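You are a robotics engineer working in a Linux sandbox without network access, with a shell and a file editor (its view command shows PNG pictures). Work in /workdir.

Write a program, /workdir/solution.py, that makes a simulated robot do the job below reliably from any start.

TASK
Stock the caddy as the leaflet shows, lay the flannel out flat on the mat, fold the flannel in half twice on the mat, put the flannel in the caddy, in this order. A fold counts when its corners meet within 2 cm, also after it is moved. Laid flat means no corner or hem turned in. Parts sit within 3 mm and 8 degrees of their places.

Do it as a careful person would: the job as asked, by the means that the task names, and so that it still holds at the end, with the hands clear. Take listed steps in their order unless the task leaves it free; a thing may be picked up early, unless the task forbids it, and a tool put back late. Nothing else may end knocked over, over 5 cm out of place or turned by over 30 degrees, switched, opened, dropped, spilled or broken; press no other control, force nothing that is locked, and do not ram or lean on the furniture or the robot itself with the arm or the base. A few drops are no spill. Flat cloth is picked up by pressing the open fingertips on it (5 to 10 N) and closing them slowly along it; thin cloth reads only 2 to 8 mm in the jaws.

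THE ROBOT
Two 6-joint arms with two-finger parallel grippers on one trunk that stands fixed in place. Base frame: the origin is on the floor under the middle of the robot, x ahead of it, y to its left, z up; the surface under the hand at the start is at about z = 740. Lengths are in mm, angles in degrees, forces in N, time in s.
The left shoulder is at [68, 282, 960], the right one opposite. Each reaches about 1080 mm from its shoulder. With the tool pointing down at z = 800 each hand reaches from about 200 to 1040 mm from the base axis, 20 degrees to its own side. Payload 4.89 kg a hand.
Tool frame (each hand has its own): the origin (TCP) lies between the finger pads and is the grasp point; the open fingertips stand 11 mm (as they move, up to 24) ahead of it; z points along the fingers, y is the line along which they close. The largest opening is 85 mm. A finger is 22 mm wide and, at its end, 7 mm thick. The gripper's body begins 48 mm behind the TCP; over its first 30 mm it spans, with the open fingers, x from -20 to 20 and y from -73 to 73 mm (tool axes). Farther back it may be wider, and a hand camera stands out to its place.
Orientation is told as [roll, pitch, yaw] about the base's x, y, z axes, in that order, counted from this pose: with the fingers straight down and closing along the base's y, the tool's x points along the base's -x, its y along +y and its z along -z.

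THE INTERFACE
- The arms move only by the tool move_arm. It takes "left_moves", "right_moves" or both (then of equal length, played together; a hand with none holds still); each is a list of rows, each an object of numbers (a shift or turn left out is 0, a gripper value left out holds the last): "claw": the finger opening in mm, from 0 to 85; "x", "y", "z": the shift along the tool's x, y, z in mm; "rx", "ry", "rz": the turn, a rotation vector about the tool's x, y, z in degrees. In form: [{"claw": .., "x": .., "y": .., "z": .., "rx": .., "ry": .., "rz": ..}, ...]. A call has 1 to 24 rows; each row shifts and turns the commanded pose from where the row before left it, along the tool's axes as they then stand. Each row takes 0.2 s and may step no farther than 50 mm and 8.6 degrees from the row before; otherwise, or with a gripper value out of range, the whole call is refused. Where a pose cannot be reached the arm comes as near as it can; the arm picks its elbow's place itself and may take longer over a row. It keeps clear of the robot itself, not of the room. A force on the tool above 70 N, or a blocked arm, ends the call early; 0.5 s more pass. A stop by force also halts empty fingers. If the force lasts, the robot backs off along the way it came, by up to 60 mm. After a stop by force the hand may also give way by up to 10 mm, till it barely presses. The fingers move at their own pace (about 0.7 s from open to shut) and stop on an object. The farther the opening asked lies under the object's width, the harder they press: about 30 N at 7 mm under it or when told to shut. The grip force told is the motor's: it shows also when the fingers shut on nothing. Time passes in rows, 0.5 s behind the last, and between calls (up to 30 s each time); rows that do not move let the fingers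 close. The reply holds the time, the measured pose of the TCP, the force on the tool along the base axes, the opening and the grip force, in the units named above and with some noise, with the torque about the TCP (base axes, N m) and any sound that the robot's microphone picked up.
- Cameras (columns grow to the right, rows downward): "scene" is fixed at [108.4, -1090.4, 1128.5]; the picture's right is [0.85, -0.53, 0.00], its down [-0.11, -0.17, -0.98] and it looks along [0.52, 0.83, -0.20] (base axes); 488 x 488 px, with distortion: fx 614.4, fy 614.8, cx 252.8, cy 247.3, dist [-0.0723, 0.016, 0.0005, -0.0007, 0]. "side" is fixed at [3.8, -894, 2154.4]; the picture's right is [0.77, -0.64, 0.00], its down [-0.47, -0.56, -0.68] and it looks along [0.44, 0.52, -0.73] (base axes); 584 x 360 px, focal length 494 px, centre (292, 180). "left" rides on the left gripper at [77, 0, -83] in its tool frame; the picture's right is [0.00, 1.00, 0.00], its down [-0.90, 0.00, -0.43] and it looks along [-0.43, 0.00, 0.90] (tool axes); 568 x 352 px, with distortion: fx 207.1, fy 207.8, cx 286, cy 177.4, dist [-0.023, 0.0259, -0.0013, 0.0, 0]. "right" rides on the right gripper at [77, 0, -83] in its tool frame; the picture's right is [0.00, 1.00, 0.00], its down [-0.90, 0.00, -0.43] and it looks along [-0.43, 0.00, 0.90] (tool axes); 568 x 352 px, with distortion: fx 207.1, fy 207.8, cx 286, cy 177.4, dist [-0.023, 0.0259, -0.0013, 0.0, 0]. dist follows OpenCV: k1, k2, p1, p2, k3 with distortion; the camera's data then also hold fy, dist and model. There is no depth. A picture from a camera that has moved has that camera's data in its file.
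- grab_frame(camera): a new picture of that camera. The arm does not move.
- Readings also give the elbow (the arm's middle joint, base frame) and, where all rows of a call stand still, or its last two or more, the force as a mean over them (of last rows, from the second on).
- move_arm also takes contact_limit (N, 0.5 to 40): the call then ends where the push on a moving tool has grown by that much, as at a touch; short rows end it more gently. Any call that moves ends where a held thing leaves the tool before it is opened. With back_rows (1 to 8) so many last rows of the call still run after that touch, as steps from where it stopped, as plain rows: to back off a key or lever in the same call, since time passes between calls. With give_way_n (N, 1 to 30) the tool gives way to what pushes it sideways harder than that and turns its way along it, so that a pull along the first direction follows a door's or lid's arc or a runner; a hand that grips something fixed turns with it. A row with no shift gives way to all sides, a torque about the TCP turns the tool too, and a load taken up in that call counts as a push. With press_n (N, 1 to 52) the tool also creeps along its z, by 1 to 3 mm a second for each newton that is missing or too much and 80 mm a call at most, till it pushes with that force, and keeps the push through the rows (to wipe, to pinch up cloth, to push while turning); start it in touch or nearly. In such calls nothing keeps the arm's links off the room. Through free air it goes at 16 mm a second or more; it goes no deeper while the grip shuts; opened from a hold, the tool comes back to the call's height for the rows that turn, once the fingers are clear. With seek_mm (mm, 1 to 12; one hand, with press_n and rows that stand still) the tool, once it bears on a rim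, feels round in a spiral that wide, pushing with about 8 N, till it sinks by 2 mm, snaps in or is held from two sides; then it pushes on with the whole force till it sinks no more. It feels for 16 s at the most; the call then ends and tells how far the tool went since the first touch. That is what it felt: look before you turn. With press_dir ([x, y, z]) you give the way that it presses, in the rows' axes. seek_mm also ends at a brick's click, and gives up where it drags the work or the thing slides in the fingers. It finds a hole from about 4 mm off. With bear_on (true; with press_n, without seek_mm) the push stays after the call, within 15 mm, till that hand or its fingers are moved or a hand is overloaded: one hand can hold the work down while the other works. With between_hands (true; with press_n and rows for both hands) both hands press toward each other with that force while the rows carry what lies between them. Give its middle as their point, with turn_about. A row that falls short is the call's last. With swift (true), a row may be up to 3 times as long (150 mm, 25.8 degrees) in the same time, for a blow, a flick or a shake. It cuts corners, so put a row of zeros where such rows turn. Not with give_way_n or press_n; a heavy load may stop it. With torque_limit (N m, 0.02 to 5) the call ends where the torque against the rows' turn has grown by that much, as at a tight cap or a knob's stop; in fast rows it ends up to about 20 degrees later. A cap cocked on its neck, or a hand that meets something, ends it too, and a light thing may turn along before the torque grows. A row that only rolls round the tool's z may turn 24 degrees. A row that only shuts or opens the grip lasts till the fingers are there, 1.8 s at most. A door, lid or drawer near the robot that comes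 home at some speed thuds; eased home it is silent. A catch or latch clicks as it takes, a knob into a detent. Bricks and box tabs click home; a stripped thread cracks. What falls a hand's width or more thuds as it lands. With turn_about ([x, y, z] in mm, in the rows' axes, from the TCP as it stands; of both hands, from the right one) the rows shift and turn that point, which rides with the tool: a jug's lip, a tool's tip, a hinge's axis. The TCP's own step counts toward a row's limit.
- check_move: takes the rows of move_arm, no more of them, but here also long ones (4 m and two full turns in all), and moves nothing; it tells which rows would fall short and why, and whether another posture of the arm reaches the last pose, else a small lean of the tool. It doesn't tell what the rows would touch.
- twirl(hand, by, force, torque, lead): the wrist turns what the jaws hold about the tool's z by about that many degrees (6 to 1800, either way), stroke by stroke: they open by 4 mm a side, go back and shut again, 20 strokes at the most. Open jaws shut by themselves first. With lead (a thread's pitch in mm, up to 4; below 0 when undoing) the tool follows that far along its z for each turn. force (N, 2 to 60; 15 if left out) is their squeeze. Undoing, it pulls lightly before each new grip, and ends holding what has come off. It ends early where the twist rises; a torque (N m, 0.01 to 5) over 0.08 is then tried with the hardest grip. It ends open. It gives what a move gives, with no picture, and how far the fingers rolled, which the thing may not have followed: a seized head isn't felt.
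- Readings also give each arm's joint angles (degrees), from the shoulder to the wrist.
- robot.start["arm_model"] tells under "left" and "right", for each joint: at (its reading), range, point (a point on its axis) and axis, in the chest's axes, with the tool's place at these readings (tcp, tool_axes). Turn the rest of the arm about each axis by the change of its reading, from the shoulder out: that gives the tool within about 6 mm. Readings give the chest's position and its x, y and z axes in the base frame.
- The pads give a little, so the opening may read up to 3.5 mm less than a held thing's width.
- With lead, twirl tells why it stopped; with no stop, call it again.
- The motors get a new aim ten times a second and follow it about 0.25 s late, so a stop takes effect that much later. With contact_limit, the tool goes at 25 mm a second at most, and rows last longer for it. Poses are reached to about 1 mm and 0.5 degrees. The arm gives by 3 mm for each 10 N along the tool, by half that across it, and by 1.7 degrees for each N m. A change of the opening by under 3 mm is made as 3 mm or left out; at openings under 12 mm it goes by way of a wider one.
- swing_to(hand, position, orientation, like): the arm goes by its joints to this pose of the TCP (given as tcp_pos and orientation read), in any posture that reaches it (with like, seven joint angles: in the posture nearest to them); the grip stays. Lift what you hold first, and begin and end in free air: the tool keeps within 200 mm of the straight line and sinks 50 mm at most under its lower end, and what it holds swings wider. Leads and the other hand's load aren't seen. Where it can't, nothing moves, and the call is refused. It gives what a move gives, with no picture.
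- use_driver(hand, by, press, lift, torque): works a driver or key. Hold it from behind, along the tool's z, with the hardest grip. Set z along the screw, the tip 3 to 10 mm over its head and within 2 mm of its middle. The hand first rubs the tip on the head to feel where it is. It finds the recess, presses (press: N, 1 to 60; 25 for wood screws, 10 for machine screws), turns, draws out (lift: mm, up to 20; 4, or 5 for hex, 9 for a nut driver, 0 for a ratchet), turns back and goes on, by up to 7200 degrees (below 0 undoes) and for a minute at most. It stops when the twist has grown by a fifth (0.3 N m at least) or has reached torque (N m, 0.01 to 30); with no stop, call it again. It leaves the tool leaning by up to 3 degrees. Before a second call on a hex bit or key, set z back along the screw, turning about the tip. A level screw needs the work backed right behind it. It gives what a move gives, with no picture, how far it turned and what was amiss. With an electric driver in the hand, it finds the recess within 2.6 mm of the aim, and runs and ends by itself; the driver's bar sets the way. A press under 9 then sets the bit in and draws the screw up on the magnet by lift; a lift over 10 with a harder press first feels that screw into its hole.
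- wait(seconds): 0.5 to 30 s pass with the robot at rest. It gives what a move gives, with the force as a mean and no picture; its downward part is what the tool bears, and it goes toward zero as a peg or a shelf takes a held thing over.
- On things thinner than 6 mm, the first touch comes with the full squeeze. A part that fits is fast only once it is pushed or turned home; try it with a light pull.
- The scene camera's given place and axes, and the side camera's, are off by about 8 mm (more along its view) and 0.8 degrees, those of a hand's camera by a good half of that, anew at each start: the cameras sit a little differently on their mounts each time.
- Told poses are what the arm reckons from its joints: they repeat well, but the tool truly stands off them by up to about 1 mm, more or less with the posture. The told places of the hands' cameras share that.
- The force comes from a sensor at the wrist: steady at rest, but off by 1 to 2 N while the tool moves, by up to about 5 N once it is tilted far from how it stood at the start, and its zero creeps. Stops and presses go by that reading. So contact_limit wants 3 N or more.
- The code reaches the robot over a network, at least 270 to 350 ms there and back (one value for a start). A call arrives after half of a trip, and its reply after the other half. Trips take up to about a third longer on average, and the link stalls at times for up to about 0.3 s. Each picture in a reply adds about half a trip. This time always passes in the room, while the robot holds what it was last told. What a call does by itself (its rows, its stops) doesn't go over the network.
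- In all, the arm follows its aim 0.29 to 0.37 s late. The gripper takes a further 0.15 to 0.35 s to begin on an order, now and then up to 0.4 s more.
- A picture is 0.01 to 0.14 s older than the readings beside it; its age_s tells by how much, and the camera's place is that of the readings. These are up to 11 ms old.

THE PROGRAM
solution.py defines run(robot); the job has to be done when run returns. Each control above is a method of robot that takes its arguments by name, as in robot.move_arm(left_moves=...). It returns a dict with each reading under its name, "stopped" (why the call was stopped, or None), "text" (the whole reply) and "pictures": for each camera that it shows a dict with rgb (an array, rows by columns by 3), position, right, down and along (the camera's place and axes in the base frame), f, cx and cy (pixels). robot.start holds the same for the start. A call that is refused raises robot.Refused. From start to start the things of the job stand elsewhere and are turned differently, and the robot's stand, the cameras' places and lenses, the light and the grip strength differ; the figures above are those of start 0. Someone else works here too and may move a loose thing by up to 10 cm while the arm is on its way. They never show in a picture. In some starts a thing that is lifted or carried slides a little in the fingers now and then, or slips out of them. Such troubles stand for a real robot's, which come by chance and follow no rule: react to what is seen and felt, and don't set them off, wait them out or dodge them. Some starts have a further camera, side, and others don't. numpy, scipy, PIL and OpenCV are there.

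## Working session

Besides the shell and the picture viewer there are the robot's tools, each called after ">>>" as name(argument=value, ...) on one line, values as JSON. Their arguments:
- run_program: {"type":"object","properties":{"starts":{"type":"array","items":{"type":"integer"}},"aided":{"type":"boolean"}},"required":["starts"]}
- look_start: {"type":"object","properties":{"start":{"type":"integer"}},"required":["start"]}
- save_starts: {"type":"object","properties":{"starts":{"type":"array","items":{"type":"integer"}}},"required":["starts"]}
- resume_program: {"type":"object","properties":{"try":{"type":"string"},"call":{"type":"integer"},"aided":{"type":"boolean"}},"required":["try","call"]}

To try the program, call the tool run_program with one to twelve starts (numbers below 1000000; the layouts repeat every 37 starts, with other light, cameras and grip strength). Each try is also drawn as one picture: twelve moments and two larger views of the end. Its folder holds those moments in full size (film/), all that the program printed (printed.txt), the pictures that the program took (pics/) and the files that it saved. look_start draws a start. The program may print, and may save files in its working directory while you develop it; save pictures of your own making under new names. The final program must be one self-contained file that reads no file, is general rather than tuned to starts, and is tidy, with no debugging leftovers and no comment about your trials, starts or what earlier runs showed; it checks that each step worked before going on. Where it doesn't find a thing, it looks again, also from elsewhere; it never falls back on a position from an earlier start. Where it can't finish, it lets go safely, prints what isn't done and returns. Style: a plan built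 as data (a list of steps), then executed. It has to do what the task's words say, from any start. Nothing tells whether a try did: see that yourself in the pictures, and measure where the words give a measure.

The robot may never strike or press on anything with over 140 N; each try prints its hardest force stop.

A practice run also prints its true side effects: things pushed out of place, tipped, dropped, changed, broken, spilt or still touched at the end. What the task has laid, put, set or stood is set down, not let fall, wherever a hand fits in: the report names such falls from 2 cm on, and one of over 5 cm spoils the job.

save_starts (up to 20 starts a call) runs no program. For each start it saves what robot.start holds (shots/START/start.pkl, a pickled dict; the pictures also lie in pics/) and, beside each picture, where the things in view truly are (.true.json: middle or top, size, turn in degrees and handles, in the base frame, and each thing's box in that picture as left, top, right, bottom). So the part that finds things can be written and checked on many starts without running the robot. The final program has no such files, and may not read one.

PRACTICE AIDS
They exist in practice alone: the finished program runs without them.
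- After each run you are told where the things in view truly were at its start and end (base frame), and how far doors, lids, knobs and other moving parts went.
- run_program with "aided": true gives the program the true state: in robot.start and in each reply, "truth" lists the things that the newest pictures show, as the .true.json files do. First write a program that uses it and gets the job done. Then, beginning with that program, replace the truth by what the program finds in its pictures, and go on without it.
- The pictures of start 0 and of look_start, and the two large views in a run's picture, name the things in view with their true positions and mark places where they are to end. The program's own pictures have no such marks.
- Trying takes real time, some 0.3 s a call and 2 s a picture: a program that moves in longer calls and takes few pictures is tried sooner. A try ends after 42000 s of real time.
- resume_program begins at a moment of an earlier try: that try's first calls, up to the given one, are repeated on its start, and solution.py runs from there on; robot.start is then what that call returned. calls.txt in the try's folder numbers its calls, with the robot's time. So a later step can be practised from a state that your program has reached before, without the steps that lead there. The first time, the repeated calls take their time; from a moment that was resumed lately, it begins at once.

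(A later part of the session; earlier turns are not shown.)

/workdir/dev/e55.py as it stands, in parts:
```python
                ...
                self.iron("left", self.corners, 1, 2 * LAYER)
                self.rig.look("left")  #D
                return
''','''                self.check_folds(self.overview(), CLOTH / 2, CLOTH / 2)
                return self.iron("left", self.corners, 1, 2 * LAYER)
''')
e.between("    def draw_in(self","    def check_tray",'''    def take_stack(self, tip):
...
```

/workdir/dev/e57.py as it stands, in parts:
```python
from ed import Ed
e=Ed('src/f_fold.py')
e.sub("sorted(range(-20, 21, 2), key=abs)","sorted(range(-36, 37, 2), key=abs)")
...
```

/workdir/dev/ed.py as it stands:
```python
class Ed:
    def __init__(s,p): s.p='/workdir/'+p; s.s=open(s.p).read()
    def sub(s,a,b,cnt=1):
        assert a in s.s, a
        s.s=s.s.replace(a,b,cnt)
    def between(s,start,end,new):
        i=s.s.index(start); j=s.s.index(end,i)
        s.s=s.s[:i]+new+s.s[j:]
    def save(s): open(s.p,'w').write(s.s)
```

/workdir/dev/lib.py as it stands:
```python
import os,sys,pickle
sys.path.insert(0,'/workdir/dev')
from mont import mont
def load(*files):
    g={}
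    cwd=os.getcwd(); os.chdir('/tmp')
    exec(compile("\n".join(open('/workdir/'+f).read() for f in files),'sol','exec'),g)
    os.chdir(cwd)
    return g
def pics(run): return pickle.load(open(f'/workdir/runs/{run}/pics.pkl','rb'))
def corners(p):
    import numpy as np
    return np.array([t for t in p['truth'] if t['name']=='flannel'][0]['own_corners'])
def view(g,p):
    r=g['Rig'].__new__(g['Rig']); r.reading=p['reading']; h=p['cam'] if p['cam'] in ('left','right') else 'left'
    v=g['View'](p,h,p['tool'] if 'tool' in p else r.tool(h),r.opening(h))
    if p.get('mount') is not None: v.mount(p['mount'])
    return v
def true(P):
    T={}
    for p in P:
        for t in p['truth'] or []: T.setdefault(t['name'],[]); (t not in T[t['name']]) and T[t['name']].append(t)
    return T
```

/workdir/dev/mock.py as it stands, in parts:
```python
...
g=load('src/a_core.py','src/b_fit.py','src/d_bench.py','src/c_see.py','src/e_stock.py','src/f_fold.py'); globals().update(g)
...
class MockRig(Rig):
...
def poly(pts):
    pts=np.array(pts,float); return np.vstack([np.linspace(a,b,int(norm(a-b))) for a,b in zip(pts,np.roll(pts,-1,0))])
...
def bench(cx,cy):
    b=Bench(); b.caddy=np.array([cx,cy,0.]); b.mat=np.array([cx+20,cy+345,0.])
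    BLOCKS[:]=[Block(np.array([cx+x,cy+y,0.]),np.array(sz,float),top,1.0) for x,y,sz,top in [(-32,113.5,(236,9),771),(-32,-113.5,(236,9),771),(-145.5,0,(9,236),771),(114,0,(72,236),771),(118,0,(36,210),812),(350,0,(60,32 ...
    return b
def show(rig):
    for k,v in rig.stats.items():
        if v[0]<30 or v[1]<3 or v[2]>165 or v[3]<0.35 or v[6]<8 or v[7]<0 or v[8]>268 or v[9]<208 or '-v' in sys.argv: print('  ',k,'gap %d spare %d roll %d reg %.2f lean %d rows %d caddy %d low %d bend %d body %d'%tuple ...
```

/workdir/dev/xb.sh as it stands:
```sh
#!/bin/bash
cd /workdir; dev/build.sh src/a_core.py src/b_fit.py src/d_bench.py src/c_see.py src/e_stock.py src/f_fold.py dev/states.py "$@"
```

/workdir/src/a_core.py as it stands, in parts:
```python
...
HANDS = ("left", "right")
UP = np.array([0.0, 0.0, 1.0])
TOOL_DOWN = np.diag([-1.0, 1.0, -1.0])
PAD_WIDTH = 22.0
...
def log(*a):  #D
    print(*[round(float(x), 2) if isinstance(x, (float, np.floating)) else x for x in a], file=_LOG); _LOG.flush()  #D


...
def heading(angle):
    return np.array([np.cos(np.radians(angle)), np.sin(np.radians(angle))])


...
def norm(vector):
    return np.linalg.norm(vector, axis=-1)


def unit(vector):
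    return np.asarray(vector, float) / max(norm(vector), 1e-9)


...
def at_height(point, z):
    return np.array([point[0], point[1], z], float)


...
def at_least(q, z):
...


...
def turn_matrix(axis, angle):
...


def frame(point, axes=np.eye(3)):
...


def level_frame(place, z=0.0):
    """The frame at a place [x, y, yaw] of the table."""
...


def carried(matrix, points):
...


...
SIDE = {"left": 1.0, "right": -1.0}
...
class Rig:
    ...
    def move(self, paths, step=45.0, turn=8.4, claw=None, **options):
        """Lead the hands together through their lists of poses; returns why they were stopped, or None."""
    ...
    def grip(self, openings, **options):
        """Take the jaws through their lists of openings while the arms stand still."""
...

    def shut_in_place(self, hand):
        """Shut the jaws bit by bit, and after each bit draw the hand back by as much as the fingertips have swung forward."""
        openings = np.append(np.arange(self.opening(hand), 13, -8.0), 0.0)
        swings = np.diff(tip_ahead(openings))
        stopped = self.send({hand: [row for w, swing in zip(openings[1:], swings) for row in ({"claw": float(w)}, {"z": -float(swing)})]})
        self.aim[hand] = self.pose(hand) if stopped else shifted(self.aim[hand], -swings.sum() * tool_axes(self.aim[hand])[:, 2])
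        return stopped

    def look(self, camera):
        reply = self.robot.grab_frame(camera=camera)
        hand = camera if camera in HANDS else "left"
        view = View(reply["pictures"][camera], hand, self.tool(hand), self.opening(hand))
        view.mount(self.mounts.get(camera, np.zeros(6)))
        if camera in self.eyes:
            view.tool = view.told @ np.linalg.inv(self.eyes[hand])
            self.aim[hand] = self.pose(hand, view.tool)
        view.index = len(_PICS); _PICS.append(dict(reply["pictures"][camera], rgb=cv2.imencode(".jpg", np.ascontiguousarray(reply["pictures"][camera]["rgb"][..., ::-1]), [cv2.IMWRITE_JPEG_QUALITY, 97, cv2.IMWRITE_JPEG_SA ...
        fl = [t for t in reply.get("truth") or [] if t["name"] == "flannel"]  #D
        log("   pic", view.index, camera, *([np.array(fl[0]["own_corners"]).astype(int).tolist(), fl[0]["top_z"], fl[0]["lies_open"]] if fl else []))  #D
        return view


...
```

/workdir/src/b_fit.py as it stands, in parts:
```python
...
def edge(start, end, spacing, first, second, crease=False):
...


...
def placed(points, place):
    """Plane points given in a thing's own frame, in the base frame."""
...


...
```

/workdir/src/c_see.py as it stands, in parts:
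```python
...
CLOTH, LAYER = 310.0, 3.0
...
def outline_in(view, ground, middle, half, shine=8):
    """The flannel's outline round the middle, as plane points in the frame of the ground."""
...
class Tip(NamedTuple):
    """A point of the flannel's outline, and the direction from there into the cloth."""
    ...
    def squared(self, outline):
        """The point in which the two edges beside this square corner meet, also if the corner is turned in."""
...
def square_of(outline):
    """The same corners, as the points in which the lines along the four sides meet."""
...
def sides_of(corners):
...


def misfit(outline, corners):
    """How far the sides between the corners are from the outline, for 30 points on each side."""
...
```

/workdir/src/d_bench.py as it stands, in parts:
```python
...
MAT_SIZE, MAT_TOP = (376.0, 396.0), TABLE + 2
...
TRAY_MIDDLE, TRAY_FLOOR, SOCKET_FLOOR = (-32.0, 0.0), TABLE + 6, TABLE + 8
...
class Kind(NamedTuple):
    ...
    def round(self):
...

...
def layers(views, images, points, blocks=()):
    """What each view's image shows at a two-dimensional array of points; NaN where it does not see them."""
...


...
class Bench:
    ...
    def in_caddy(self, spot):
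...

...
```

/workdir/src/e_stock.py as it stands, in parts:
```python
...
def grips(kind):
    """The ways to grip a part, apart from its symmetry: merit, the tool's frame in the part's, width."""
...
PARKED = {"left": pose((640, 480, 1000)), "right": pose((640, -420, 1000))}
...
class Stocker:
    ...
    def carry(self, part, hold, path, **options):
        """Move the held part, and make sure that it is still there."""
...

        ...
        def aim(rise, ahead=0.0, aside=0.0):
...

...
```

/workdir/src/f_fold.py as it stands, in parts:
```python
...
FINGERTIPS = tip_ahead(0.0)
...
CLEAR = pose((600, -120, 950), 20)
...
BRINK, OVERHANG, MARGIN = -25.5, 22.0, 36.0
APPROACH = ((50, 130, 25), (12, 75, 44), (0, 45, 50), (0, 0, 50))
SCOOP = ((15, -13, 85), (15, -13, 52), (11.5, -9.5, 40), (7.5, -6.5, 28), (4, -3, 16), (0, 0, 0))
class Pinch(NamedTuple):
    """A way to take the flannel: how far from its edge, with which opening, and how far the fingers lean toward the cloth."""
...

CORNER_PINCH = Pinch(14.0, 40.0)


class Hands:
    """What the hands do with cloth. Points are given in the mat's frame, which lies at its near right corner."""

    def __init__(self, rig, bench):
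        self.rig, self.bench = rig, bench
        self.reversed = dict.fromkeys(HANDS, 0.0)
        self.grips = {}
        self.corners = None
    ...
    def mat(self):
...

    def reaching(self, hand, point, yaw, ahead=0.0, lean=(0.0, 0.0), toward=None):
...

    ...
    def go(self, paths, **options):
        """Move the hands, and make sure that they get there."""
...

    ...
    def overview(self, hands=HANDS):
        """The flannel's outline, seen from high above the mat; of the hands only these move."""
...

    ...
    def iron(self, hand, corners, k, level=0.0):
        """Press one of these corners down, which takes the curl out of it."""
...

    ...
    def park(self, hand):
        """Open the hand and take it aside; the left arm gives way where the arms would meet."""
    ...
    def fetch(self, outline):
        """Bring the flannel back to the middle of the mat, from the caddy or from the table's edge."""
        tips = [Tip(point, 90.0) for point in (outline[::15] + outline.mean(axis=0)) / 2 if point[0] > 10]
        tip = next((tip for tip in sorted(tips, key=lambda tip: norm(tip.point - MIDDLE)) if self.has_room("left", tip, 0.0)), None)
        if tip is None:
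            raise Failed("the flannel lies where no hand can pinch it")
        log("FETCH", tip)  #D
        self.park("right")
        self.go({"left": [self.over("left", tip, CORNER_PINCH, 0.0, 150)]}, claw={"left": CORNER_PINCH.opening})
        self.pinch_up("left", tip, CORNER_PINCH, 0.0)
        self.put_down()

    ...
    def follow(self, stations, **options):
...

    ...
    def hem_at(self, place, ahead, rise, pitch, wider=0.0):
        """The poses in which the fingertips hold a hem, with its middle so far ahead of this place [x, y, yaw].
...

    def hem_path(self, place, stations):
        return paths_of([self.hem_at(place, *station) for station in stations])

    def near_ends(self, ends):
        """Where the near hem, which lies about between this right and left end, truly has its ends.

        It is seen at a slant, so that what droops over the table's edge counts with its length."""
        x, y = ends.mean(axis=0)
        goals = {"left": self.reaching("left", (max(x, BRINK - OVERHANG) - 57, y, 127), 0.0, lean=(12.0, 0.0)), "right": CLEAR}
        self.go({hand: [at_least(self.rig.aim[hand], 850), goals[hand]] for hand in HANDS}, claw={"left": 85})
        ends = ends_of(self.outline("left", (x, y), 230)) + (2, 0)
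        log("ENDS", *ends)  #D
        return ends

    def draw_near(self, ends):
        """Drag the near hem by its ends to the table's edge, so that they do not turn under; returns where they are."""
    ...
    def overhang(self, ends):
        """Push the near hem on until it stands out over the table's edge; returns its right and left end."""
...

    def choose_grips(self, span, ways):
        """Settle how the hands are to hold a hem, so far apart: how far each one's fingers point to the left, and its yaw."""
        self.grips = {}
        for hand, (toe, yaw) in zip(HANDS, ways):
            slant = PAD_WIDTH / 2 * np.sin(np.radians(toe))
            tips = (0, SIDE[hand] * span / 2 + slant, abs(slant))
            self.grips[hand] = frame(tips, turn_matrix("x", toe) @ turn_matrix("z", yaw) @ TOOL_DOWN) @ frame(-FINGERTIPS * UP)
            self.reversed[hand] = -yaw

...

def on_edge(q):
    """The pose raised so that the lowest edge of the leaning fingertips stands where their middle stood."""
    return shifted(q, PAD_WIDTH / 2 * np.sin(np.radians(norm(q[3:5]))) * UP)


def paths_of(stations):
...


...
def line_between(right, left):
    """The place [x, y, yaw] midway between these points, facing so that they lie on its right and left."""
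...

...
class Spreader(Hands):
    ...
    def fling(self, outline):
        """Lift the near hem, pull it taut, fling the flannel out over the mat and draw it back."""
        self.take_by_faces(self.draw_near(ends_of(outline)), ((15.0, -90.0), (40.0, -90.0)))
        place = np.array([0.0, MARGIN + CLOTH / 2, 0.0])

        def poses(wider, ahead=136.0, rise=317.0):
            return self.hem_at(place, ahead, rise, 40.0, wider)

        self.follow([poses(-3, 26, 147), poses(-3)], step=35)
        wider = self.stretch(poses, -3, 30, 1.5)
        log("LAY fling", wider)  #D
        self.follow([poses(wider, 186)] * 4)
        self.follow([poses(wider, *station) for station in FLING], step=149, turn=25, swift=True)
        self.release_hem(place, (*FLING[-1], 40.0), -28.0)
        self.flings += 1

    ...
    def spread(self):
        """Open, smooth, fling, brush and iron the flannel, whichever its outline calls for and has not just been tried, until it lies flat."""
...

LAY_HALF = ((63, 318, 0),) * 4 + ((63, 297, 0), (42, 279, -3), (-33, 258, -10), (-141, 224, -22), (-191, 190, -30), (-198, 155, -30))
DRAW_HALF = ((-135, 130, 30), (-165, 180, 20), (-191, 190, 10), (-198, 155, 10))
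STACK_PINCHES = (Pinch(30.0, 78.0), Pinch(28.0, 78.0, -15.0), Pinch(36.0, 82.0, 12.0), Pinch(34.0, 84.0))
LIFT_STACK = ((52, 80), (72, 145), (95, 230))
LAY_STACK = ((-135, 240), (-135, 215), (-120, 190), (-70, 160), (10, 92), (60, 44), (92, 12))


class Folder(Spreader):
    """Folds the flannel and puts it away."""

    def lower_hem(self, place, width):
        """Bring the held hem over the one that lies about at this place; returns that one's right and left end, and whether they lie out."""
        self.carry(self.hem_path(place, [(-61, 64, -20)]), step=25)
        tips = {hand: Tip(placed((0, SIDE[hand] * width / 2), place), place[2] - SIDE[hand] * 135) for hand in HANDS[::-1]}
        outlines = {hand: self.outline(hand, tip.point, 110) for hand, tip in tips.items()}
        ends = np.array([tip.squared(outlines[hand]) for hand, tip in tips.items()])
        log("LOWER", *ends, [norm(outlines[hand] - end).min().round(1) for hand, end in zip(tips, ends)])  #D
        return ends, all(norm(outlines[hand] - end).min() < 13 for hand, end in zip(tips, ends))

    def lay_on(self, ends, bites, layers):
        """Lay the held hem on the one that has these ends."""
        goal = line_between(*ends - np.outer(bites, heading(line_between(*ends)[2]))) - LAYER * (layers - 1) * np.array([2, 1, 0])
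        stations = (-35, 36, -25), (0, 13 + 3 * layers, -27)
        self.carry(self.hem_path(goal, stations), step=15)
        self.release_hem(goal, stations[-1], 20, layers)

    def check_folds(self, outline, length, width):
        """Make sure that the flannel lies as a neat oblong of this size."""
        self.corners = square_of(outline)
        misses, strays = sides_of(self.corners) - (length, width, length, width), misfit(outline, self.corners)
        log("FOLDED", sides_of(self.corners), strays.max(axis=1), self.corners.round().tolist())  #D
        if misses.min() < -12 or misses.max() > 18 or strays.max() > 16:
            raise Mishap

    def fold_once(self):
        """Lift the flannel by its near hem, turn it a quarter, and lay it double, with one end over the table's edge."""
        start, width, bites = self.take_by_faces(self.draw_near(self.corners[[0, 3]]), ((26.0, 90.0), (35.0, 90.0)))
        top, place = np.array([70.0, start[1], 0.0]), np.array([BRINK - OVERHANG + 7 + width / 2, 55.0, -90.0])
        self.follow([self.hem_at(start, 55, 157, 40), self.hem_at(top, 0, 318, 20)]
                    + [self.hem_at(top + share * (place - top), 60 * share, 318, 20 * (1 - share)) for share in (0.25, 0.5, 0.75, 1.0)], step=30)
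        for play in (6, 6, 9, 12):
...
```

```bash
cd /workdir/dev && cp ../src/f_fold.py f_fold_v18.txt && cp ../src/a_core.py a_core_v18.txt && cat > e58.py <<'EOF'
from ed import Ed
e=Ed('src/f_fold.py')
e.between('    def hem_path(self, place, stations):','    def near_ends(', '''    def hem_path(self, place, stations, way=1):
        """The hands' paths through these stations (ahead, rise, pitch), or with a way of -1 through their mirror images."""
        return paths_of([self.hem_at(place, way * ahead, rise, way * pitch) for ahead, rise, pitch in stations])

''')
e.between('    def choose_grips(','def on_edge(', '''    def choose_grips(self, span, manners):
        """Settle how the hands are to hold a hem, so far apart; a manner tells how far the fingers point to the left, and the yaw."""
        self.grips = {}
        for hand, (toe, yaw) in manners.items():
            slant = PAD_WIDTH / 2 * np.sin(np.radians(toe))
            tips = (0, SIDE[hand] * span / 2 + slant, abs(slant))
            self.grips[hand] = frame(tips, turn_matrix("x", toe) @ turn_matrix("z", yaw) @ TOOL_DOWN) @ frame(-FINGERTIPS * UP)
            self.reversed[hand] = -yaw

    def scoop(self, place, layers):
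        """Shut the jaws on the layers that stand out over the table's edge at this place, and lift them a little; False if a hand has none."""
        rig, hands = self.rig, list(self.grips)
        self.go(self.hem_path(place, APPROACH), claw=dict.fromkeys(hands, 85))
        for ahead, rise, opening in SCOOP:
            paths, claw = self.hem_path(place, [(ahead, rise + 2 * (layers - 1), 50)]), dict.fromkeys(hands, opening)
            if rig.move(paths, claw=claw):
                self.go(paths, claw=claw)
        rig.grip(dict.fromkeys(hands, [0, 0]))
        log("HOLDS faces", *[rig.opening(hand) for hand in hands])  #D
        for hand in hands: self.rig.look(hand)  #D
        if all(1.0 < rig.opening(hand) < 8 + 4 * layers for hand in hands):
            self.carry(self.hem_path(place, [(10, 40, 50)]))
            return True
        rig.grip(dict.fromkeys(hands, [85]))
        self.go(self.hem_path(place, APPROACH[-2::-1]))
        return False

    def take_by_faces(self, ends, manners, layers=1):
        """Take the near hem by its faces, close to its right and left end, where it stands out over the table's edge."""
        for inset in (20, 32, 24):
            ends = self.near_ends(ends)
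            if layers == 1:
                ends = self.overhang(ends)
            place, width = np.array([BRINK - 1.5, ends[:, 1].mean(), 0.0]), norm(ends[1] - ends[0])
            self.choose_grips(width - 2 * inset, manners)
            if self.scoop(place, layers):
                log("BITES", place[0] - ends[:, 0], width)  #D
                return Hem(place, width, place[0] - ends[:, 0], layers)
        raise Mishap

    def release_hem(self, place, station, retreat, layers=1, way=1):
        """Open the fingers at this station and take them so far ahead, off the hem."""
        ahead, rise, pitch = station
        for hand in self.grips: self.rig.look(hand)  #D
        self.rig.grip(dict.fromkeys(self.grips, [12 + 3 * layers]))
        stations = (ahead + retreat, rise, pitch), (ahead + retreat, rise + 40, pitch), (ahead, 125, np.clip(pitch, -15, 25))
        self.go(self.hem_path(place, stations, way), step=20)


''')
e.sub('((15.0, -90.0), (40.0, -90.0)))','{"left": (15.0, -90.0), "right": (40.0, -90.0)})')
e.sub('''CORNER_PINCH = Pinch(14.0, 40.0)
''','''CORNER_PINCH = Pinch(14.0, 40.0)


class Hem(NamedTuple):
    """A hem in the hands: the place where it was taken, its length, how far the right and the left hand bite, and its layers."""
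    place: np.ndarray
    width: float
    bites: np.ndarray
    layers: int
''')
i=e.s.index('LAY_HALF = ')
e.s=e.s[:i]+'''LAY_HALF = ((63, 318, 0),) * 4 + ((63, 297, 0), (42, 279, -3), (-33, 258, -10), (-141, 224, -22), (-191, 190, -30), (-198, 155, -30))
LIFT_PACKET = ((55, 110, 40), (90, 190, 25), (100, 255, 15))
LAY_PACKET = ((196, 255, 15), (196, 225, 15), (196, 208, 15), (184, 186, 18), (140, 156, 25), (68, 96, 32), (24, 50, 35), (0, 22, 35))


class Folder(Spreader):
    """Folds the flannel and puts it away."""

    def lower_hem(self, hem, place, way):
        """Bring the held hem over the one that lies about at this place; returns that one's right and left end, and whether they lie out.

        The right end may droop or curl, so it is taken to lie no farther from the left one than the hem is long."""
        self.carry(self.hem_path(place, [(-61, 64, -20)], way), step=25)
        tips = {hand: Tip(placed((0, SIDE[hand] * hem.width / 2), place), place[2] - SIDE[hand] * (90 + 45 * way)) for hand in HANDS[::-1]}
        outlines = {hand: self.outline(hand, tip.point, 110) for hand, tip in tips.items()}
        right, left = ends = [tip.squared(outlines[hand]) for hand, tip in tips.items()]
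        log("LOWER", *ends, [norm(outlines[hand] - end).min().round(1) for hand, end in zip(tips, ends)])  #D
        right = left + unit(right - left) * np.clip(norm(right - left), CLOTH / hem.layers - 2, CLOTH / hem.layers + 6)
        return np.array([right, left]), all(norm(outlines[hand] - end).min() < 13 for hand, end in zip(tips, ends))

    def lay_on(self, hem, ends, way):
        """Lay the held hem on the one that has these ends."""
        back = -way * heading(line_between(*ends)[2])
        goal = line_between(*ends + np.outer(hem.bites + 5 * (hem.layers - 1), back))
        stations = (-35, 36, -25), (0, 13 + 3 * hem.layers, -27)
        self.carry(self.hem_path(goal, stations, way), step=15)
        self.release_hem(goal, stations[-1], 20, hem.layers, way)

    def lay_double(self, hem, place, way):
        """Lift the flannel by the held hem and lay it double, so that both hems lie about at this place.

        Their right end is to stand out over the table's edge. The crease lies behind the place, or with a way of -1 ahead of it."""
        top = np.array([70.0, hem.place[1], 0.0])
        self.follow([self.hem_at(hem.place, 55, 157, 40), self.hem_at(top, 0, 318, 20)]
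                    + [self.hem_at(top + share * (place - top), 60 * share * way, 318, 20 * (1 - share)) for share in (0.25, 0.5, 0.75, 1.0)], step=30)
        for play in (6, 6, 8, 10):
            self.carry(self.hem_path(place, LAY_HALF, way), step=25)
            ends, whole = self.lower_hem(hem, place, way)
            miss = BRINK - OVERHANG - 3 * (hem.layers - 1) - ends[0, 0]
            if whole and abs(miss) < play:
                return self.lay_on(hem, ends, way)
            self.carry(self.hem_path(place, [(-28, 183, -10)], way))
            place = place + (0.85 * miss, 0, 0)
        raise Mishap

    def check_folds(self, outline, length, width, yaw=0.0):
        """Make sure that the flannel lies as a neat oblong of this size, turned by about this yaw."""
        turn = turn_matrix("z", yaw)[:2, :2]
        self.corners = square_of(outline @ turn) @ turn.T
        misses, strays = sides_of(self.corners) - (length, width, length, width), misfit(outline, self.corners)
        log("FOLDED", sides_of(self.corners), strays.max(axis=1), self.corners.round().tolist())  #D
        if misses.min() < -12 or misses.max() > 18 or strays.max() > 16:
            raise Mishap

    def fold_once(self):
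        """Take the flannel by its near hem and lay it double, turned a quarter, with one end over the table's edge."""
        hem = self.take_by_faces(self.draw_near(self.corners[[0, 3]]), {"left": (26.0, 90.0), "right": (35.0, 90.0)})
        self.lay_double(hem, np.array([BRINK - OVERHANG + 7 + hem.width / 2, 55.0, -90.0]), 1)
        self.check_folds(self.overview(), CLOTH, CLOTH / 2)

    def fold_again(self):
        """Take the doubled flannel by its near end and lay it double, aslant, with the tip of its open corner over the table's edge."""
        hem = self.take_by_faces(self.corners[[0, 3]], {"left": (-22.0, 90.0), "right": (34.0, 90.0)}, 2)
        self.lay_double(hem, at_height((BRINK - OVERHANG, 135) + hem.width / 2 * heading(45), -45), -1)
        self.check_folds(self.overview(), CLOTH / 2, CLOTH / 2, -45)

    def take_packet(self):
        """Take the folded flannel by the faces of its open corner and lift it; returns how far the fingers bite."""
        for _ in range(3):
            self.check_folds(self.overview(), CLOTH / 2, CLOTH / 2, -45)
            self.go({"left": [PARKED["left"]]})
            place = np.array([BRINK - 1.5, self.corners[0, 1], 0.0])
            self.choose_grips(0, {"right": (0.0, 90.0)})
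            if self.scoop(place, 4):
                self.carry(self.hem_path(place, LIFT_PACKET), step=25)
                self.rig.look("scene")  #D
                return place[0] - self.corners[0, 0]
        raise Mishap

    def rest_on_mat(self, bite):
        """Lay the held flannel wholly on the mat, let it settle with the jaws eased, and lift it again."""
        place = np.array([bite + 6, 150.0, 0.0])
        self.carry(self.hem_path(place, LAY_PACKET[:-1] + ((0, 12, 50),)), step=20)
        self.rig.look("right")  #D
        for station, opening in (((6, 20, 50), 20), ((0, 12, 50), 0)):
            self.rig.move(self.hem_path(place, [station] * 8), claw={"right": opening})
            log("HOLDS rest", self.rig.opening("right"))  #D
            self.rig.look("right")  #D
        self.carry(self.hem_path(place, LIFT_PACKET), step=25)

    def stow(self):
        """Lift the folded flannel by its open corner and lay it along the diagonal of the caddy's tray."""
        tray = self.bench.in_caddy(TRAY_MIDDLE)
        tray = at_height(carried(np.linalg.inv(self.mat), at_height(tray, MAT_TOP)), tray[2] - self.bench.mat[2])
        bite = self.take_packet()
        self.rest_on_mat(bite)
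        place = at_height(tray[:2] + (CLOTH / 8 ** 0.5 - bite - 8) * heading(tray[2] + 135), tray[2] - 45)
        self.carry(self.hem_path(place, LAY_PACKET), step=20)
        self.release_hem(place, LAY_PACKET[-1], -22, 4)
        self.check_tray(tray)
        self.iron("right", np.array([placed(corner, tray) for corner in self.corners]), 3, TRAY_FLOOR - MAT_TOP + 2 * LAYER)
        self.check_tray(tray)

    def check_tray(self, tray):
        """Make sure that the flannel lies as a neat square within the walls of the tray."""
        goals = {"left": PARKED["left"], "right": self.reaching("right", at_height(tray[:2] + (40, 0), 200), 0.0)}
        self.go({hand: [at_least(self.rig.aim[hand], 880), goals[hand]] for hand in HANDS}, claw={"right": 85})
        log("STOWED")  #D
        outline = outline_in(self.rig.look("right"), self.mat @ level_frame(tray, 10.0), (0, 0), 160, 1)
        self.check_folds(outline, CLOTH / 2, CLOTH / 2)
        if np.abs(outline).max() > 112:
            raise Mishap
'''
e.save()
e=Ed('src/a_core.py')
e.between('    def shut_in_place(','    def look(','')
e.save()
EOF
python e58.py; cat t55.py; cat exp20.py; grep -n "PARKED\b" ../src/e_stock.py | head -3; grep -n "def hand_points" -A16 ../src/*.py; cat build.sh
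```

```text
from mock import *
g['where']=lambda: print(traceback.format_exc())
Tip.refound=lambda s,o: s; Tip.squared=lambda s,o: s.point
R=lambda x,y,a,b: poly([(x,y),(x+a,y),(x+a,y+b),(x,y+b)])
g['outline_in']=lambda *a: R(-80,-80,160,160)
Folder.stays_behind=lambda s,t: setattr(s,"n",getattr(s,"n",0)+1) or s.n<4
cut=lambda c: poly([(20,35+c),(20+c,35),(330-c,35),(330,35+c),(330,345-c),(330-c,345),(20+c,345),(20,345-c)])
for cxy in [(813,-40),(813,60),(763,-140),(763,60),(813,-90),(813,10),(763,-40)]:
    rig=MockRig(); b=bench(*cxy); f=Folder(rig,b)
    outs=[]; last=[None]
    def outline(h,s,half):
        if half==460: last[0]=outs.pop(0); return last[0]
        if half==230: return R(s[0]-2,35,300,310) if last[0][:,1].max()>300 else last[0]
        if half==110: return R(s[0],s[1],10,10)
        return R(-45.5,35,310,310)
    f.outline=outline
    rig.q['left']=f.reaching("left",(140,180,360),0.0); rig.q['right']=CLEAR.copy(); rig.aim=dict(rig.q)
    x=-20 if cxy==(813,60) else 3
    outs[:]=[R(30,35,220,310),cut(22),R(20,35,310,310),R(20,35,310,310), R(-49,52,310,158),R(x,55,158,158),R(x,55,158,158)]
    print(cxy); f.spread(); f.fold_once(); f.fold_again(); f.stow()
    f.fetch(R(56,-227,160,160))
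    show(rig)
    print('   t',round(rig.reading['t']))

CREASE_OVERHANG = 20.0
STACK_PINCH = Pinch(18.0, 70.0, -15.0)


def pinch_stack(self, hand, tip, pinch, force=5.0):
    rig = self.rig
    self.go({hand: [at_least(rig.aim[hand], 880), self.over(hand, tip, pinch, 0.0, 130), self.over(hand, tip, pinch, 0.0, 75)]}, claw={hand: pinch.opening})
    tip = tip._replace(point=tip.squared(self.outline(hand, tip.point, 90)))
    log("STACK", tip)
    self.go({hand: [self.over(hand, tip, pinch, 0.0, rise) for rise in (45, 15, -2)]})
    rig.grip({hand: pinch.opening * np.array([1, 1, 1, 0.8, 0.6, 0.4, 0.2, 0, 0, 0])}, press_n=force, press_dir=downward(rig.aim[hand]))
    log("HOLDS", hand, rig.opening(hand))
    self.reversed[hand] = 180.0 * (abs(wrap(tip.inward - rig.aim[hand][5])) > 90)
    rig.look(hand)
    rig.look("scene")
    return tip


def stow(self):
    rig, hand = self.rig, "left"
    tray = self.bench.in_caddy(TRAY_MIDDLE)
    tray = at_height(carried(np.linalg.inv(self.mat), at_height(tray, MAT_TOP)), tray[2] - self.bench.mat[2])
    watch = self.reaching("right", (0, -110, 120), 50.0, lean=(20, 26))
    self.go({"right": [at_least(rig.aim["right"], 900), watch]}, claw={"right": 85})
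    tip = pinch_stack(self, hand, Tip(self.corners[1], bearing(self.corners[3] - self.corners[1])), STACK_PINCH)
    rig.look("right")
    for depth, rise in ((25, 50), (60, 140), (90, 230)):
        self.carry({hand: [self.held(hand, at_height(tip.inside(depth), rise), 135, 25 * heading(-45))]}, step=25)
        log("HOLDS", rig.opening(hand))
        rig.look("right")
    rig.look("scene")

    def at(s, rise):
        return self.held(hand, at_height(tray[:2] + s * heading(-45), rise), 135, 15 * heading(-45))

    self.go({"right": [self.reaching("right", (-50, -320, 110), 40.0, lean=(26, 22))]})
    self.go({hand: [at(-135, 240)]})
    for stations in (((-135, 215), (-120, 190), (-70, 160)), ((10, 92),), ((60, 44), (92, 12))):
        self.carry({hand: [at(*station) for station in stations]}, step=20)
        rig.look("right")
    rig.grip({hand: [55]})
    self.go({hand: [shifted(rig.aim[hand], 80 * UP)]}, step=25)
    rig.look(hand)
    rig.look("right")
    self.check_tray(tray)
    self.iron("right", np.array([placed(corner, tray) for corner in self.corners]), 1, TRAY_FLOOR - MAT_TOP + 2 * LAYER)
    self.check_tray(tray)


def run(robot):
    rig, bench = Rig(robot), Bench()
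    folder = Folder(rig, bench)
    try:
        known(robot, rig, bench, 8)
        folder.corners = square_of(folder.overview())
        folder.fold_again()
        log("STEP put")
        rig.look("left")
        stow(folder)
    except (Mishap, Failed, robot.Refused):
        where()
        log(__import__("sys").exc_info()[1])
        rig.look("scene")
    finally:
        pickle.dump(_PICS, open("pics.pkl", "wb"))
127:PARKED = {"left": pose((640, 480, 1000)), "right": pose((640, -420, 1000))}
180:        if norm(self.rig.aim[other] - PARKED[other]) > 10:
181:            self.rig.move({other: [at_least(self.rig.aim[other], 930), PARKED[other]]})
../src/e_stock.py:32:def hand_points(width, play):
../src/e_stock.py-33-    """Points on the outside of the gripper and its camera, in the tool's frame."""
../src/e_stock.py-34-    tip, inner = tip_ahead(width), (width + play) / 2
../src/e_stock.py-35-    profile = ((0, 7, 11), (6, 10, 7), (11, 13.5, 7), (20, 7, 11), (25, 13.5, 7), (38, 15, 14), (48, 22, 14))
../src/e_stock.py-36-    points = [(x, y, tip - back) for back, thick, half in profile for x in (-half, 0, half) for y in (inner, inner + thick)]
../src/e_stock.py-37-    points += [(x, y, z) for x in (-20, 0, 20) for y in np.linspace(0, 52 + inner / 2, 6) for z in (-48, -78)]
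../src/e_stock.py-38-    points += [(x, y, -110) for x, y in 45 * heading(np.arange(0, 181, 30)).T]
../src/e_stock.py-39-    points += [(84 + x, y, -90 + z) for x, z in 26 * heading(np.arange(0, 360, 45)).T for y in (0, 20)]
../src/e_stock.py-40-    return np.vstack([points, np.array(points) * [1, -1, 1]])
../src/e_stock.py-41-
../src/e_stock.py-42-
../src/e_stock.py-43-def clearance(points, blocks):
../src/e_stock.py-44-    return min([points[:, 2].min() - TABLE] + [np.maximum(block.gap(points), points[:, 2] - block.top).min() for block in blocks])
../src/e_stock.py-45-
../src/e_stock.py-46-
../src/e_stock.py-47-def grips(kind):
../src/e_stock.py-48-    """The ways to grip a part, apart from its symmetry: merit, the tool's frame in the part's, width."""
#!/bin/bash
cd /workdir; cat "$@" > solution.py; python3 -m py_compile solution.py && date
```

```bash
cd /workdir/dev && cat mock.py; grep -n "move_arm\|grab" ../runs/043_start8/calls.txt | sed -n 118,128p | cut -c1-160; for s in 8 15 9 3; do grep -n "STEP" ../runs/056_start$s/log.txt; done
```

```text
# kinematic dry run of the cloth motions
from lib import *
import numpy as np, traceback
g=load('src/a_core.py','src/b_fit.py','src/d_bench.py','src/c_see.py','src/e_stock.py','src/f_fold.py'); globals().update(g)
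g['log']=lambda *a: None
def bend(p):
    a=at_height(heading(p.azimuth),0); f=p.forearm_end-p.elbow; l=p.wrist-p.inner_wrist
    return np.degrees(np.arctan2(f@a,f[2]))%360+np.degrees(np.arctan2(l[2],l@a))
def balls(hand,q,opening):
    p=Posture(hand,q); A=tool_axes(q); out=[]
    def seg(a,b,r,n=8): out.extend([(*x,r) for x in np.linspace(a,b,n)])
    normal=at_height(heading(p.azimuth+90),0)*SIDE[hand]
    seg(shoulder(hand)-138*normal,p.elbow-138*normal,58,14); seg(p.elbow-138*normal,p.elbow,60,4); seg(p.elbow,p.forearm_end,45,14)
    seg(p.forearm_end+30*normal,p.inner_wrist,45,5); seg(p.inner_wrist,p.wrist,45,5); seg(p.wrist-30*A[:,2],q[:3]-100*A[:,2],44,6)
    seg(q[:3]+A@[84,-15,-90],q[:3]+A@[84,15,-90],26,2)
    for s in (1,-1): seg(q[:3]+A@[0,s*(opening/2+3),15],q[:3]+A@[0,s*(opening/4+32),-62],17,5)
    return np.array(out)
class MockRig(Rig):
    def __init__(s):
        s.q={'left':pose((695,324,985)),'right':pose((628,-202,984))}; s.o=dict(left=85.,right=85.); s.aim=dict(s.q); s.reading={'t':0}; s.stats={}; s.robot=s
    def pose(s,hand,tool=None): return s.q[hand]
    def opening(s,h): return max(s.o[h],2.5)
    def force(s,h): return np.zeros(3)
    def look(s,c): return None
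    def wait(s,seconds): pass
    def send(s,rows,**o):
        where='<'.join(f.name for f in traceback.extract_stack()[::-1] if f.filename=='sol' and f.name not in('move','go','carry','follow','grip'))
        n=len(list(rows.values())[0]); assert n<=24
        for k in range(n):
            for h,R in rows.items():
                r=R[k]; d=np.array([r.get(a,0) for a in 'xyz']); w=np.array([r.get(a,0) for a in('rx','ry','rz')])
                assert norm(d)<=50*(3 if o.get("swift") else 1) and norm(w)<=8.6*(3 if o.get("swift") else 1),(where,d,w)
                A=tool_axes(s.q[h]); q=pose_of(frame(s.q[h][:3]+A@d,A@Rotation.from_rotvec(w,degrees=True).as_matrix()))
                q[5]+=360*np.round((s.q[h][5]-q[5])/360); s.q[h]=q; s.o[h]=r.get('claw',s.o[h])
            a,b=(balls(h,s.q[h],s.o[h]) for h in HANDS)
            gap=(norm(a[:,None,:3]-b[:,:3])-a[:,None,3]-b[:,3]).min()
            P=[Posture(h,s.q[h]) for h in HANDS]
            st=s.stats.setdefault(where,[1e9,1e9,0,1e9,0,0,1e9,1e9,0,1e9]); st[9]=min(st[9],*[norm((p.forearm_end-shoulder(h))[:2]) for p,h in zip(P,HANDS)]); st[8]=max(st[8],*map(bend,P)); pts=np.vstack([carried(frame(s.q[h][:3],tool_axes(s.q[h])),hand_points(s.o[h],0)) for h in HANDS]+[p.underside() for p in P]); st[6]=min(st[6],*[np.maximum(k.gap(pts),pts[:,2]-k.top).min() for k in BLOCKS]); st[7]=min(st[7],np.maximum(pts[:,2]-742,BLOCKS[0].place[0]+32+20-188-25.5-pts[:,0]).min()); st[0]=min(st[0],gap); st[1]=min(st[1],*[p.spare for p in P]); st[2]=max(st[2],*[abs(p.roll) for p in P]); st[3]=min(st[3],*[p.regular for p in P]); st[4]=max(st[4],*[norm(s.q[h][3:5]) for h in HANDS]); st[5]+=1
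        s.reading['t']+=0.2*n+0.9
def poly(pts):
    pts=np.array(pts,float); return np.vstack([np.linspace(a,b,int(norm(a-b))) for a,b in zip(pts,np.roll(pts,-1,0))])
class B: pass
BLOCKS=[]
def bench(cx,cy):
    b=Bench(); b.caddy=np.array([cx,cy,0.]); b.mat=np.array([cx+20,cy+345,0.])
    BLOCKS[:]=[Block(np.array([cx+x,cy+y,0.]),np.array(sz,float),top,1.0) for x,y,sz,top in [(-32,113.5,(236,9),771),(-32,-113.5,(236,9),771),(-145.5,0,(9,236),771),(114,0,(72,236),771),(118,0,(36,210),812),(350,0,(60,320),1000)]]
    return b
def show(rig):
    for k,v in rig.stats.items():
        if v[0]<30 or v[1]<3 or v[2]>165 or v[3]<0.35 or v[6]<8 or v[7]<0 or v[8]>268 or v[9]<208 or '-v' in sys.argv: print('  ',k,'gap %d spare %d roll %d reg %.2f lean %d rows %d caddy %d low %d bend %d body %d'%tuple(v))
118:118 271.6 s move_arm
119:119 271.9 s grab_frame
120:120 272.4 s grab_frame
121:121 274.2 s move_arm
122:122 276.9 s move_arm
123:123 281.0 s move_arm
124:124 281.4 s grab_frame
125:125 284.3 s move_arm
126:126 284.7 s grab_frame
127:127 290.6 s move_arm
128:128 291.7 s move_arm
2:STEP lay the flannel out flat 0.0
156:STEP fold the flannel in half 269.0
200:STEP fold the flannel in half again 346.9
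240:STEP put the flannel in the caddy 406.7
2:STEP lay the flannel out flat 0.0
164:STEP fold the flannel in half 297.0
207:STEP fold the flannel in half again 372.4
246:STEP put the flannel in the caddy 432.8
2:STEP lay the flannel out flat 0.0
177:STEP fold the flannel in half 319.9
220:STEP fold the flannel in half again 391.1
259:STEP put the flannel in the caddy 450.3
2:STEP lay the flannel out flat 0.0
173:STEP fold the flannel in half 286.8
231:STEP fold the flannel in half again 381.2
270:STEP put the flannel in the caddy 440.7
```

```bash
cd /workdir/dev && cat > t64.py <<'EOF'
from mock import *
g['where']=lambda: print(traceback.format_exc())
Tip.refound=lambda s,o: s; Tip.squared=lambda s,o: s.point
R=lambda x,y,a,b: poly([(x,y),(x+a,y),(x+a,y+b),(x,y+b)])
g['outline_in']=lambda *a: R(-80,-80,160,160)
cut=lambda c: poly([(20,35+c),(20+c,35),(330-c,35),(330,35+c),(330,345-c),(330-c,345),(20+c,345),(20,345-c)])
D=poly([(-50,135),(61,24),(172,135),(61,246)])
for cxy in [(813,-40),(813,60),(763,-140),(763,60),(813,-90),(813,10),(763,-40)]:
    rig=MockRig(); b=bench(*cxy); f=Folder(rig,b)
    outs=[]; last=[None]
    def outline(h,s,half):
        if half==460: last[0]=outs.pop(0); return last[0]
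        if half==230: return R(s[0]-2,35,300,310) if last[0][:,1].max()>300 else last[0]
        if half==110: return R(s[0],s[1],10,10)
        return R(-45.5,35,310,310)
    f.outline=outline
    rig.q['left']=f.reaching("left",(140,180,360),0.0); rig.q['right']=CLEAR.copy(); rig.aim=dict(rig.q)
    outs[:]=[R(30,35,220,310),cut(22),R(20,35,310,310),R(20,35,310,310), R(-49,52,310,158),D,D]
    print(cxy); f.spread(); f.fold_once(); f.fold_again(); f.stow()
    f.fetch(R(56,-227,160,160))
    show(rig)
    print('   t',round(rig.reading['t']))
EOF
python t64.py 2>&1 | tail -60
```

```text
(813, -40)
   rest_on_mat<stow gap 109 spare -120 roll 56 reg 0.82 lean 50 rows 57 caddy 82 low 6 bend 167 body 467
   release_hem<stow gap 219 spare 133 roll 19 reg 0.82 lean 35 rows 9 caddy 6 low 11 bend 133 body 467
   t 333
(813, 60)
   stroke<iron<iron_corners<spread gap 450 spare 1 roll 68 reg 1.00 lean 1 rows 64 caddy 34 low 5 bend 137 body 464
   take_packet<stow gap 25 spare 4 roll 51 reg 0.80 lean 48 rows 16 caddy 107 low 52 bend 147 body 467
   rest_on_mat<stow gap 9 spare -188 roll 51 reg 0.79 lean 49 rows 57 caddy 77 low 6 bend 146 body 467
   stow gap 64 spare -118 roll 46 reg 0.82 lean 35 rows 39 caddy 18 low 17 bend 118 body 467
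   release_hem<stow gap 122 spare 64 roll 19 reg 0.82 lean 35 rows 9 caddy 6 low 11 bend 118 body 467
   t 337
(763, -140)
   stroke<iron<iron_corners<spread gap 336 spare 2 roll 66 reg 1.00 lean 4 rows 64 caddy 35 low 5 bend 142 body 452
   release_hem<stow gap 327 spare 235 roll 20 reg 0.83 lean 35 rows 9 caddy 6 low 11 bend 149 body 467
   t 332
(763, 60)
   scoop<take_by_faces<fold_again gap 75 spare 16 roll 62 reg 0.69 lean 57 rows 28 caddy 37 low 1 bend 228 body 207
   take_packet<stow gap 26 spare 6 roll 45 reg 0.79 lean 47 rows 15 caddy 107 low 52 bend 150 body 467
   rest_on_mat<stow gap 6 spare -155 roll 51 reg 0.77 lean 51 rows 60 caddy 71 low 6 bend 151 body 467
   stow gap 49 spare -87 roll 44 reg 0.82 lean 35 rows 39 caddy 18 low 17 bend 121 body 467
   release_hem<stow gap 141 spare 97 roll 19 reg 0.82 lean 35 rows 9 caddy 6 low 11 bend 121 body 467
   t 337
(813, -90)
   release_hem<stow gap 268 spare 166 roll 19 reg 0.83 lean 35 rows 9 caddy 6 low 11 bend 140 body 467
   t 332
(813, 10)
   stroke<iron<iron_corners<spread gap 445 spare 2 roll 64 reg 1.00 lean 3 rows 64 caddy 34 low 5 bend 138 body 464
   rest_on_mat<stow gap 59 spare -153 roll 56 reg 0.80 lean 51 rows 56 caddy 79 low 6 bend 158 body 467
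   release_hem<stow gap 170 spare 99 roll 19 reg 0.82 lean 35 rows 9 caddy 6 low 11 bend 126 body 467
   t 335
(763, -40)
   release_hem<stow gap 232 spare 170 roll 19 reg 0.82 lean 35 rows 9 caddy 6 low 11 bend 136 body 467
   t 332
```

```bash
cd /workdir/dev && cat > e59.py <<'EOF'
from ed import Ed
e=Ed('src/f_fold.py')
e.sub('''            self.go({"left": [PARKED["left"]]})
            place = np.array([BRINK - 1.5, self.corners[0, 1], 0.0])
            self.choose_grips(0, {"right": (0.0, 90.0)})''','''            self.park("right")
            place = np.array([BRINK - 1.5, self.corners[0, 1], 0.0])
            self.choose_grips(0, {"left": (0.0, 90.0)})''')
e.sub('''        self.rig.look("right")  #D
        for station, opening in (((6, 20, 50), 20), ((0, 12, 50), 0)):
            self.rig.move(self.hem_path(place, [station] * 8), claw={"right": opening})
            log("HOLDS rest", self.rig.opening("right"))  #D
            self.rig.look("right")  #D''','''        self.rig.look("left")  #D
        for station, opening in (((6, 20, 50), 20), ((0, 12, 50), 0)):
            self.rig.move(self.hem_path(place, [station] * 8), claw={"left": opening})
            log("HOLDS rest", self.rig.opening("left"))  #D
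            self.rig.look("left")  #D''')
e.save()
EOF
python e59.py; python t64.py 2>&1 | tail -60;  python t64.py -v 2>&1 | grep -E "^\(|fold_again|stow" | head -48
```

```text
(813, -40)
   release_hem<stow gap 323 spare 242 roll 65 reg 0.96 lean 34 rows 9 caddy 6 low 11 bend 178 body 464
   t 336
(813, 60)
   stroke<iron<iron_corners<spread gap 450 spare 1 roll 68 reg 1.00 lean 1 rows 64 caddy 34 low 5 bend 137 body 464
   release_hem<stow gap 421 spare 267 roll 56 reg 0.93 lean 34 rows 9 caddy 6 low 11 bend 179 body 464
   t 340
(763, -140)
   stroke<iron<iron_corners<spread gap 336 spare 2 roll 66 reg 1.00 lean 4 rows 64 caddy 35 low 5 bend 142 body 452
   release_hem<stow gap 229 spare 227 roll 74 reg 0.98 lean 34 rows 9 caddy 6 low 11 bend 179 body 464
   t 334
(763, 60)
   scoop<take_by_faces<fold_again gap 75 spare 16 roll 62 reg 0.69 lean 57 rows 28 caddy 37 low 1 bend 228 body 207
   release_hem<stow gap 423 spare 218 roll 57 reg 0.93 lean 34 rows 9 caddy 6 low 11 bend 184 body 418
   t 340
(813, -90)
   release_hem<stow gap 274 spare 216 roll 69 reg 0.97 lean 34 rows 9 caddy 6 low 11 bend 177 body 464
   t 335
(813, 10)
   stroke<iron<iron_corners<spread gap 445 spare 2 roll 64 reg 1.00 lean 3 rows 64 caddy 34 low 5 bend 138 body 464
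   release_hem<stow gap 372 spare 265 roll 61 reg 0.94 lean 34 rows 9 caddy 6 low 11 bend 179 body 464
   t 338
(763, -40)
   release_hem<stow gap 326 spare 265 roll 66 reg 0.96 lean 34 rows 9 caddy 6 low 11 bend 183 body 464
   t 335
(813, -40)
   near_ends<take_by_faces<fold_again gap 249 spare 83 roll 6 reg 1.00 lean 12 rows 9 caddy 138 low 114 bend 149 body 349
   scoop<take_by_faces<fold_again gap 75 spare 81 roll 77 reg 0.82 lean 57 rows 28 caddy 37 low 1 bend 233 body 269
   lay_double<fold_again gap 74 spare 98 roll 78 reg 0.80 lean 56 rows 43 caddy 53 low 58 bend 217 body 293
   lower_hem<lay_double<fold_again gap 75 spare 167 roll 32 reg 0.81 lean 43 rows 7 caddy 83 low 61 bend 166 body 572
   lay_on<lay_double<fold_again gap 75 spare 163 roll 25 reg 0.84 lean 42 rows 5 caddy 86 low 15 bend 169 body 527
   release_hem<lay_on<lay_double<fold_again gap 75 spare 158 roll 26 reg 0.84 lean 42 rows 8 caddy 117 low 11 bend 169 body 514
   overview<fold_again gap 75 spare 83 roll 26 reg 0.92 lean 36 rows 10 caddy 105 low 120 bend 158 body 503
   overview<take_packet<stow gap 333 spare 83 roll 3 reg 1.00 lean 0 rows 2 caddy 154 low 183 bend 115 body 503
   park<take_packet<stow gap 333 spare 83 roll 13 reg 1.00 lean 0 rows 9 caddy 158 low 187 bend 115 body 459
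   scoop<take_packet<stow gap 445 spare 106 roll 94 reg 1.00 lean 49 rows 28 caddy 108 low 2 bend 232 body 308
   take_packet<stow gap 448 spare 137 roll 94 reg 1.00 lean 47 rows 11 caddy 107 low 52 bend 217 body 332
   rest_on_mat<stow gap 450 spare 113 roll 93 reg 1.00 lean 49 rows 56 caddy 82 low 6 bend 224 body 356
   stow gap 213 spare 4 roll 91 reg 0.96 lean 34 rows 39 caddy 18 low 17 bend 176 body 464
   release_hem<stow gap 323 spare 242 roll 65 reg 0.96 lean 34 rows 9 caddy 6 low 11 bend 178 body 464
   check_tray<stow gap 310 spare 43 roll 70 reg 0.98 lean 24 rows 20 caddy 74 low 103 bend 149 body 464
   stroke<iron<stow gap 333 spare 43 roll 70 reg 1.00 lean 0 rows 12 caddy 21 low 15 bend 119 body 467
   iron<stow gap 323 spare 127 roll 70 reg 1.00 lean 0 rows 6 caddy 21 low 15 bend 119 body 467
(813, 60)
   near_ends<take_by_faces<fold_again gap 348 spare 93 roll 8 reg 1.00 lean 12 rows 9 caddy 138 low 114 bend 150 body 319
   scoop<take_by_faces<fold_again gap 75 spare 73 roll 65 reg 0.72 lean 57 rows 28 caddy 37 low 1 bend 222 body 264
   lay_double<fold_again gap 74 spare 35 roll 67 reg 0.74 lean 56 rows 43 caddy 53 low 58 bend 206 body 290
   lower_hem<lay_double<fold_again gap 75 spare 94 roll 23 reg 0.82 lean 43 rows 7 caddy 83 low 61 bend 154 body 581
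   lay_on<lay_double<fold_again gap 75 spare 77 roll 16 reg 0.85 lean 42 rows 5 caddy 86 low 15 bend 156 body 545
   release_hem<lay_on<lay_double<fold_again gap 75 spare 72 roll 18 reg 0.85 lean 42 rows 8 caddy 106 low 11 bend 154 body 535
   overview<fold_again gap 75 spare 88 roll 18 reg 0.93 lean 36 rows 12 caddy 102 low 120 bend 146 body 503
   overview<take_packet<stow gap 417 spare 93 roll 8 reg 1.00 lean 0 rows 2 caddy 154 low 183 bend 115 body 503
   park<take_packet<stow gap 417 spare 93 roll 13 reg 1.00 lean 0 rows 9 caddy 158 low 187 bend 115 body 459
   scoop<take_packet<stow gap 452 spare 83 roll 84 reg 0.99 lean 49 rows 28 caddy 108 low 2 bend 238 body 272
   take_packet<stow gap 452 spare 104 roll 84 reg 0.99 lean 47 rows 11 caddy 107 low 52 bend 221 body 299
   rest_on_mat<stow gap 452 spare 127 roll 84 reg 0.99 lean 49 rows 56 caddy 82 low 6 bend 228 body 327
   stow gap 297 spare 25 roll 83 reg 0.93 lean 34 rows 39 caddy 18 low 17 bend 178 body 464
   release_hem<stow gap 421 spare 267 roll 56 reg 0.93 lean 34 rows 9 caddy 6 low 11 bend 179 body 464
   check_tray<stow gap 214 spare 14 roll 76 reg 0.97 lean 24 rows 21 caddy 74 low 103 bend 150 body 464
   stroke<iron<stow gap 237 spare 14 roll 76 reg 1.00 lean 3 rows 12 caddy 21 low 15 bend 110 body 467
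   iron<stow gap 228 spare 66 roll 76 reg 1.00 lean 0 rows 6 caddy 21 low 15 bend 110 body 467
(763, -140)
   near_ends<take_by_faces<fold_again gap 156 spare 103 roll 19 reg 1.00 lean 12 rows 9 caddy 138 low 114 bend 148 body 355
   scoop<take_by_faces<fold_again gap 75 spare 63 roll 89 reg 0.92 lean 57 rows 28 caddy 37 low 2 bend 244 body 248
   lay_double<fold_again gap 74 spare 77 roll 89 reg 0.81 lean 56 rows 43 caddy 53 low 58 bend 227 body 270
   lower_hem<lay_double<fold_again gap 75 spare 203 roll 42 reg 0.82 lean 43 rows 7 caddy 83 low 61 bend 179 body 527
   lay_on<lay_double<fold_again gap 75 spare 274 roll 35 reg 0.83 lean 42 rows 5 caddy 86 low 15 bend 184 body 475
   release_hem<lay_on<lay_double<fold_again gap 75 spare 261 roll 35 reg 0.83 lean 42 rows 8 caddy 117 low 11 bend 184 body 460
   overview<fold_again gap 75 spare 103 roll 35 reg 0.90 lean 36 rows 9 caddy 108 low 120 bend 170 body 492
   overview<take_packet<stow gap 225 spare 103 roll 8 reg 1.00 lean 0 rows 2 caddy 154 low 183 bend 115 body 503
   park<take_packet<stow gap 225 spare 103 roll 13 reg 1.00 lean 0 rows 9 caddy 158 low 187 bend 115 body 459
   scoop<take_packet<stow gap 369 spare 125 roll 106 reg 0.95 lean 49 rows 28 caddy 108 low 2 bend 228 body 322
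   take_packet<stow gap 386 spare 146 roll 105 reg 0.96 lean 47 rows 11 caddy 107 low 52 bend 213 body 342
```

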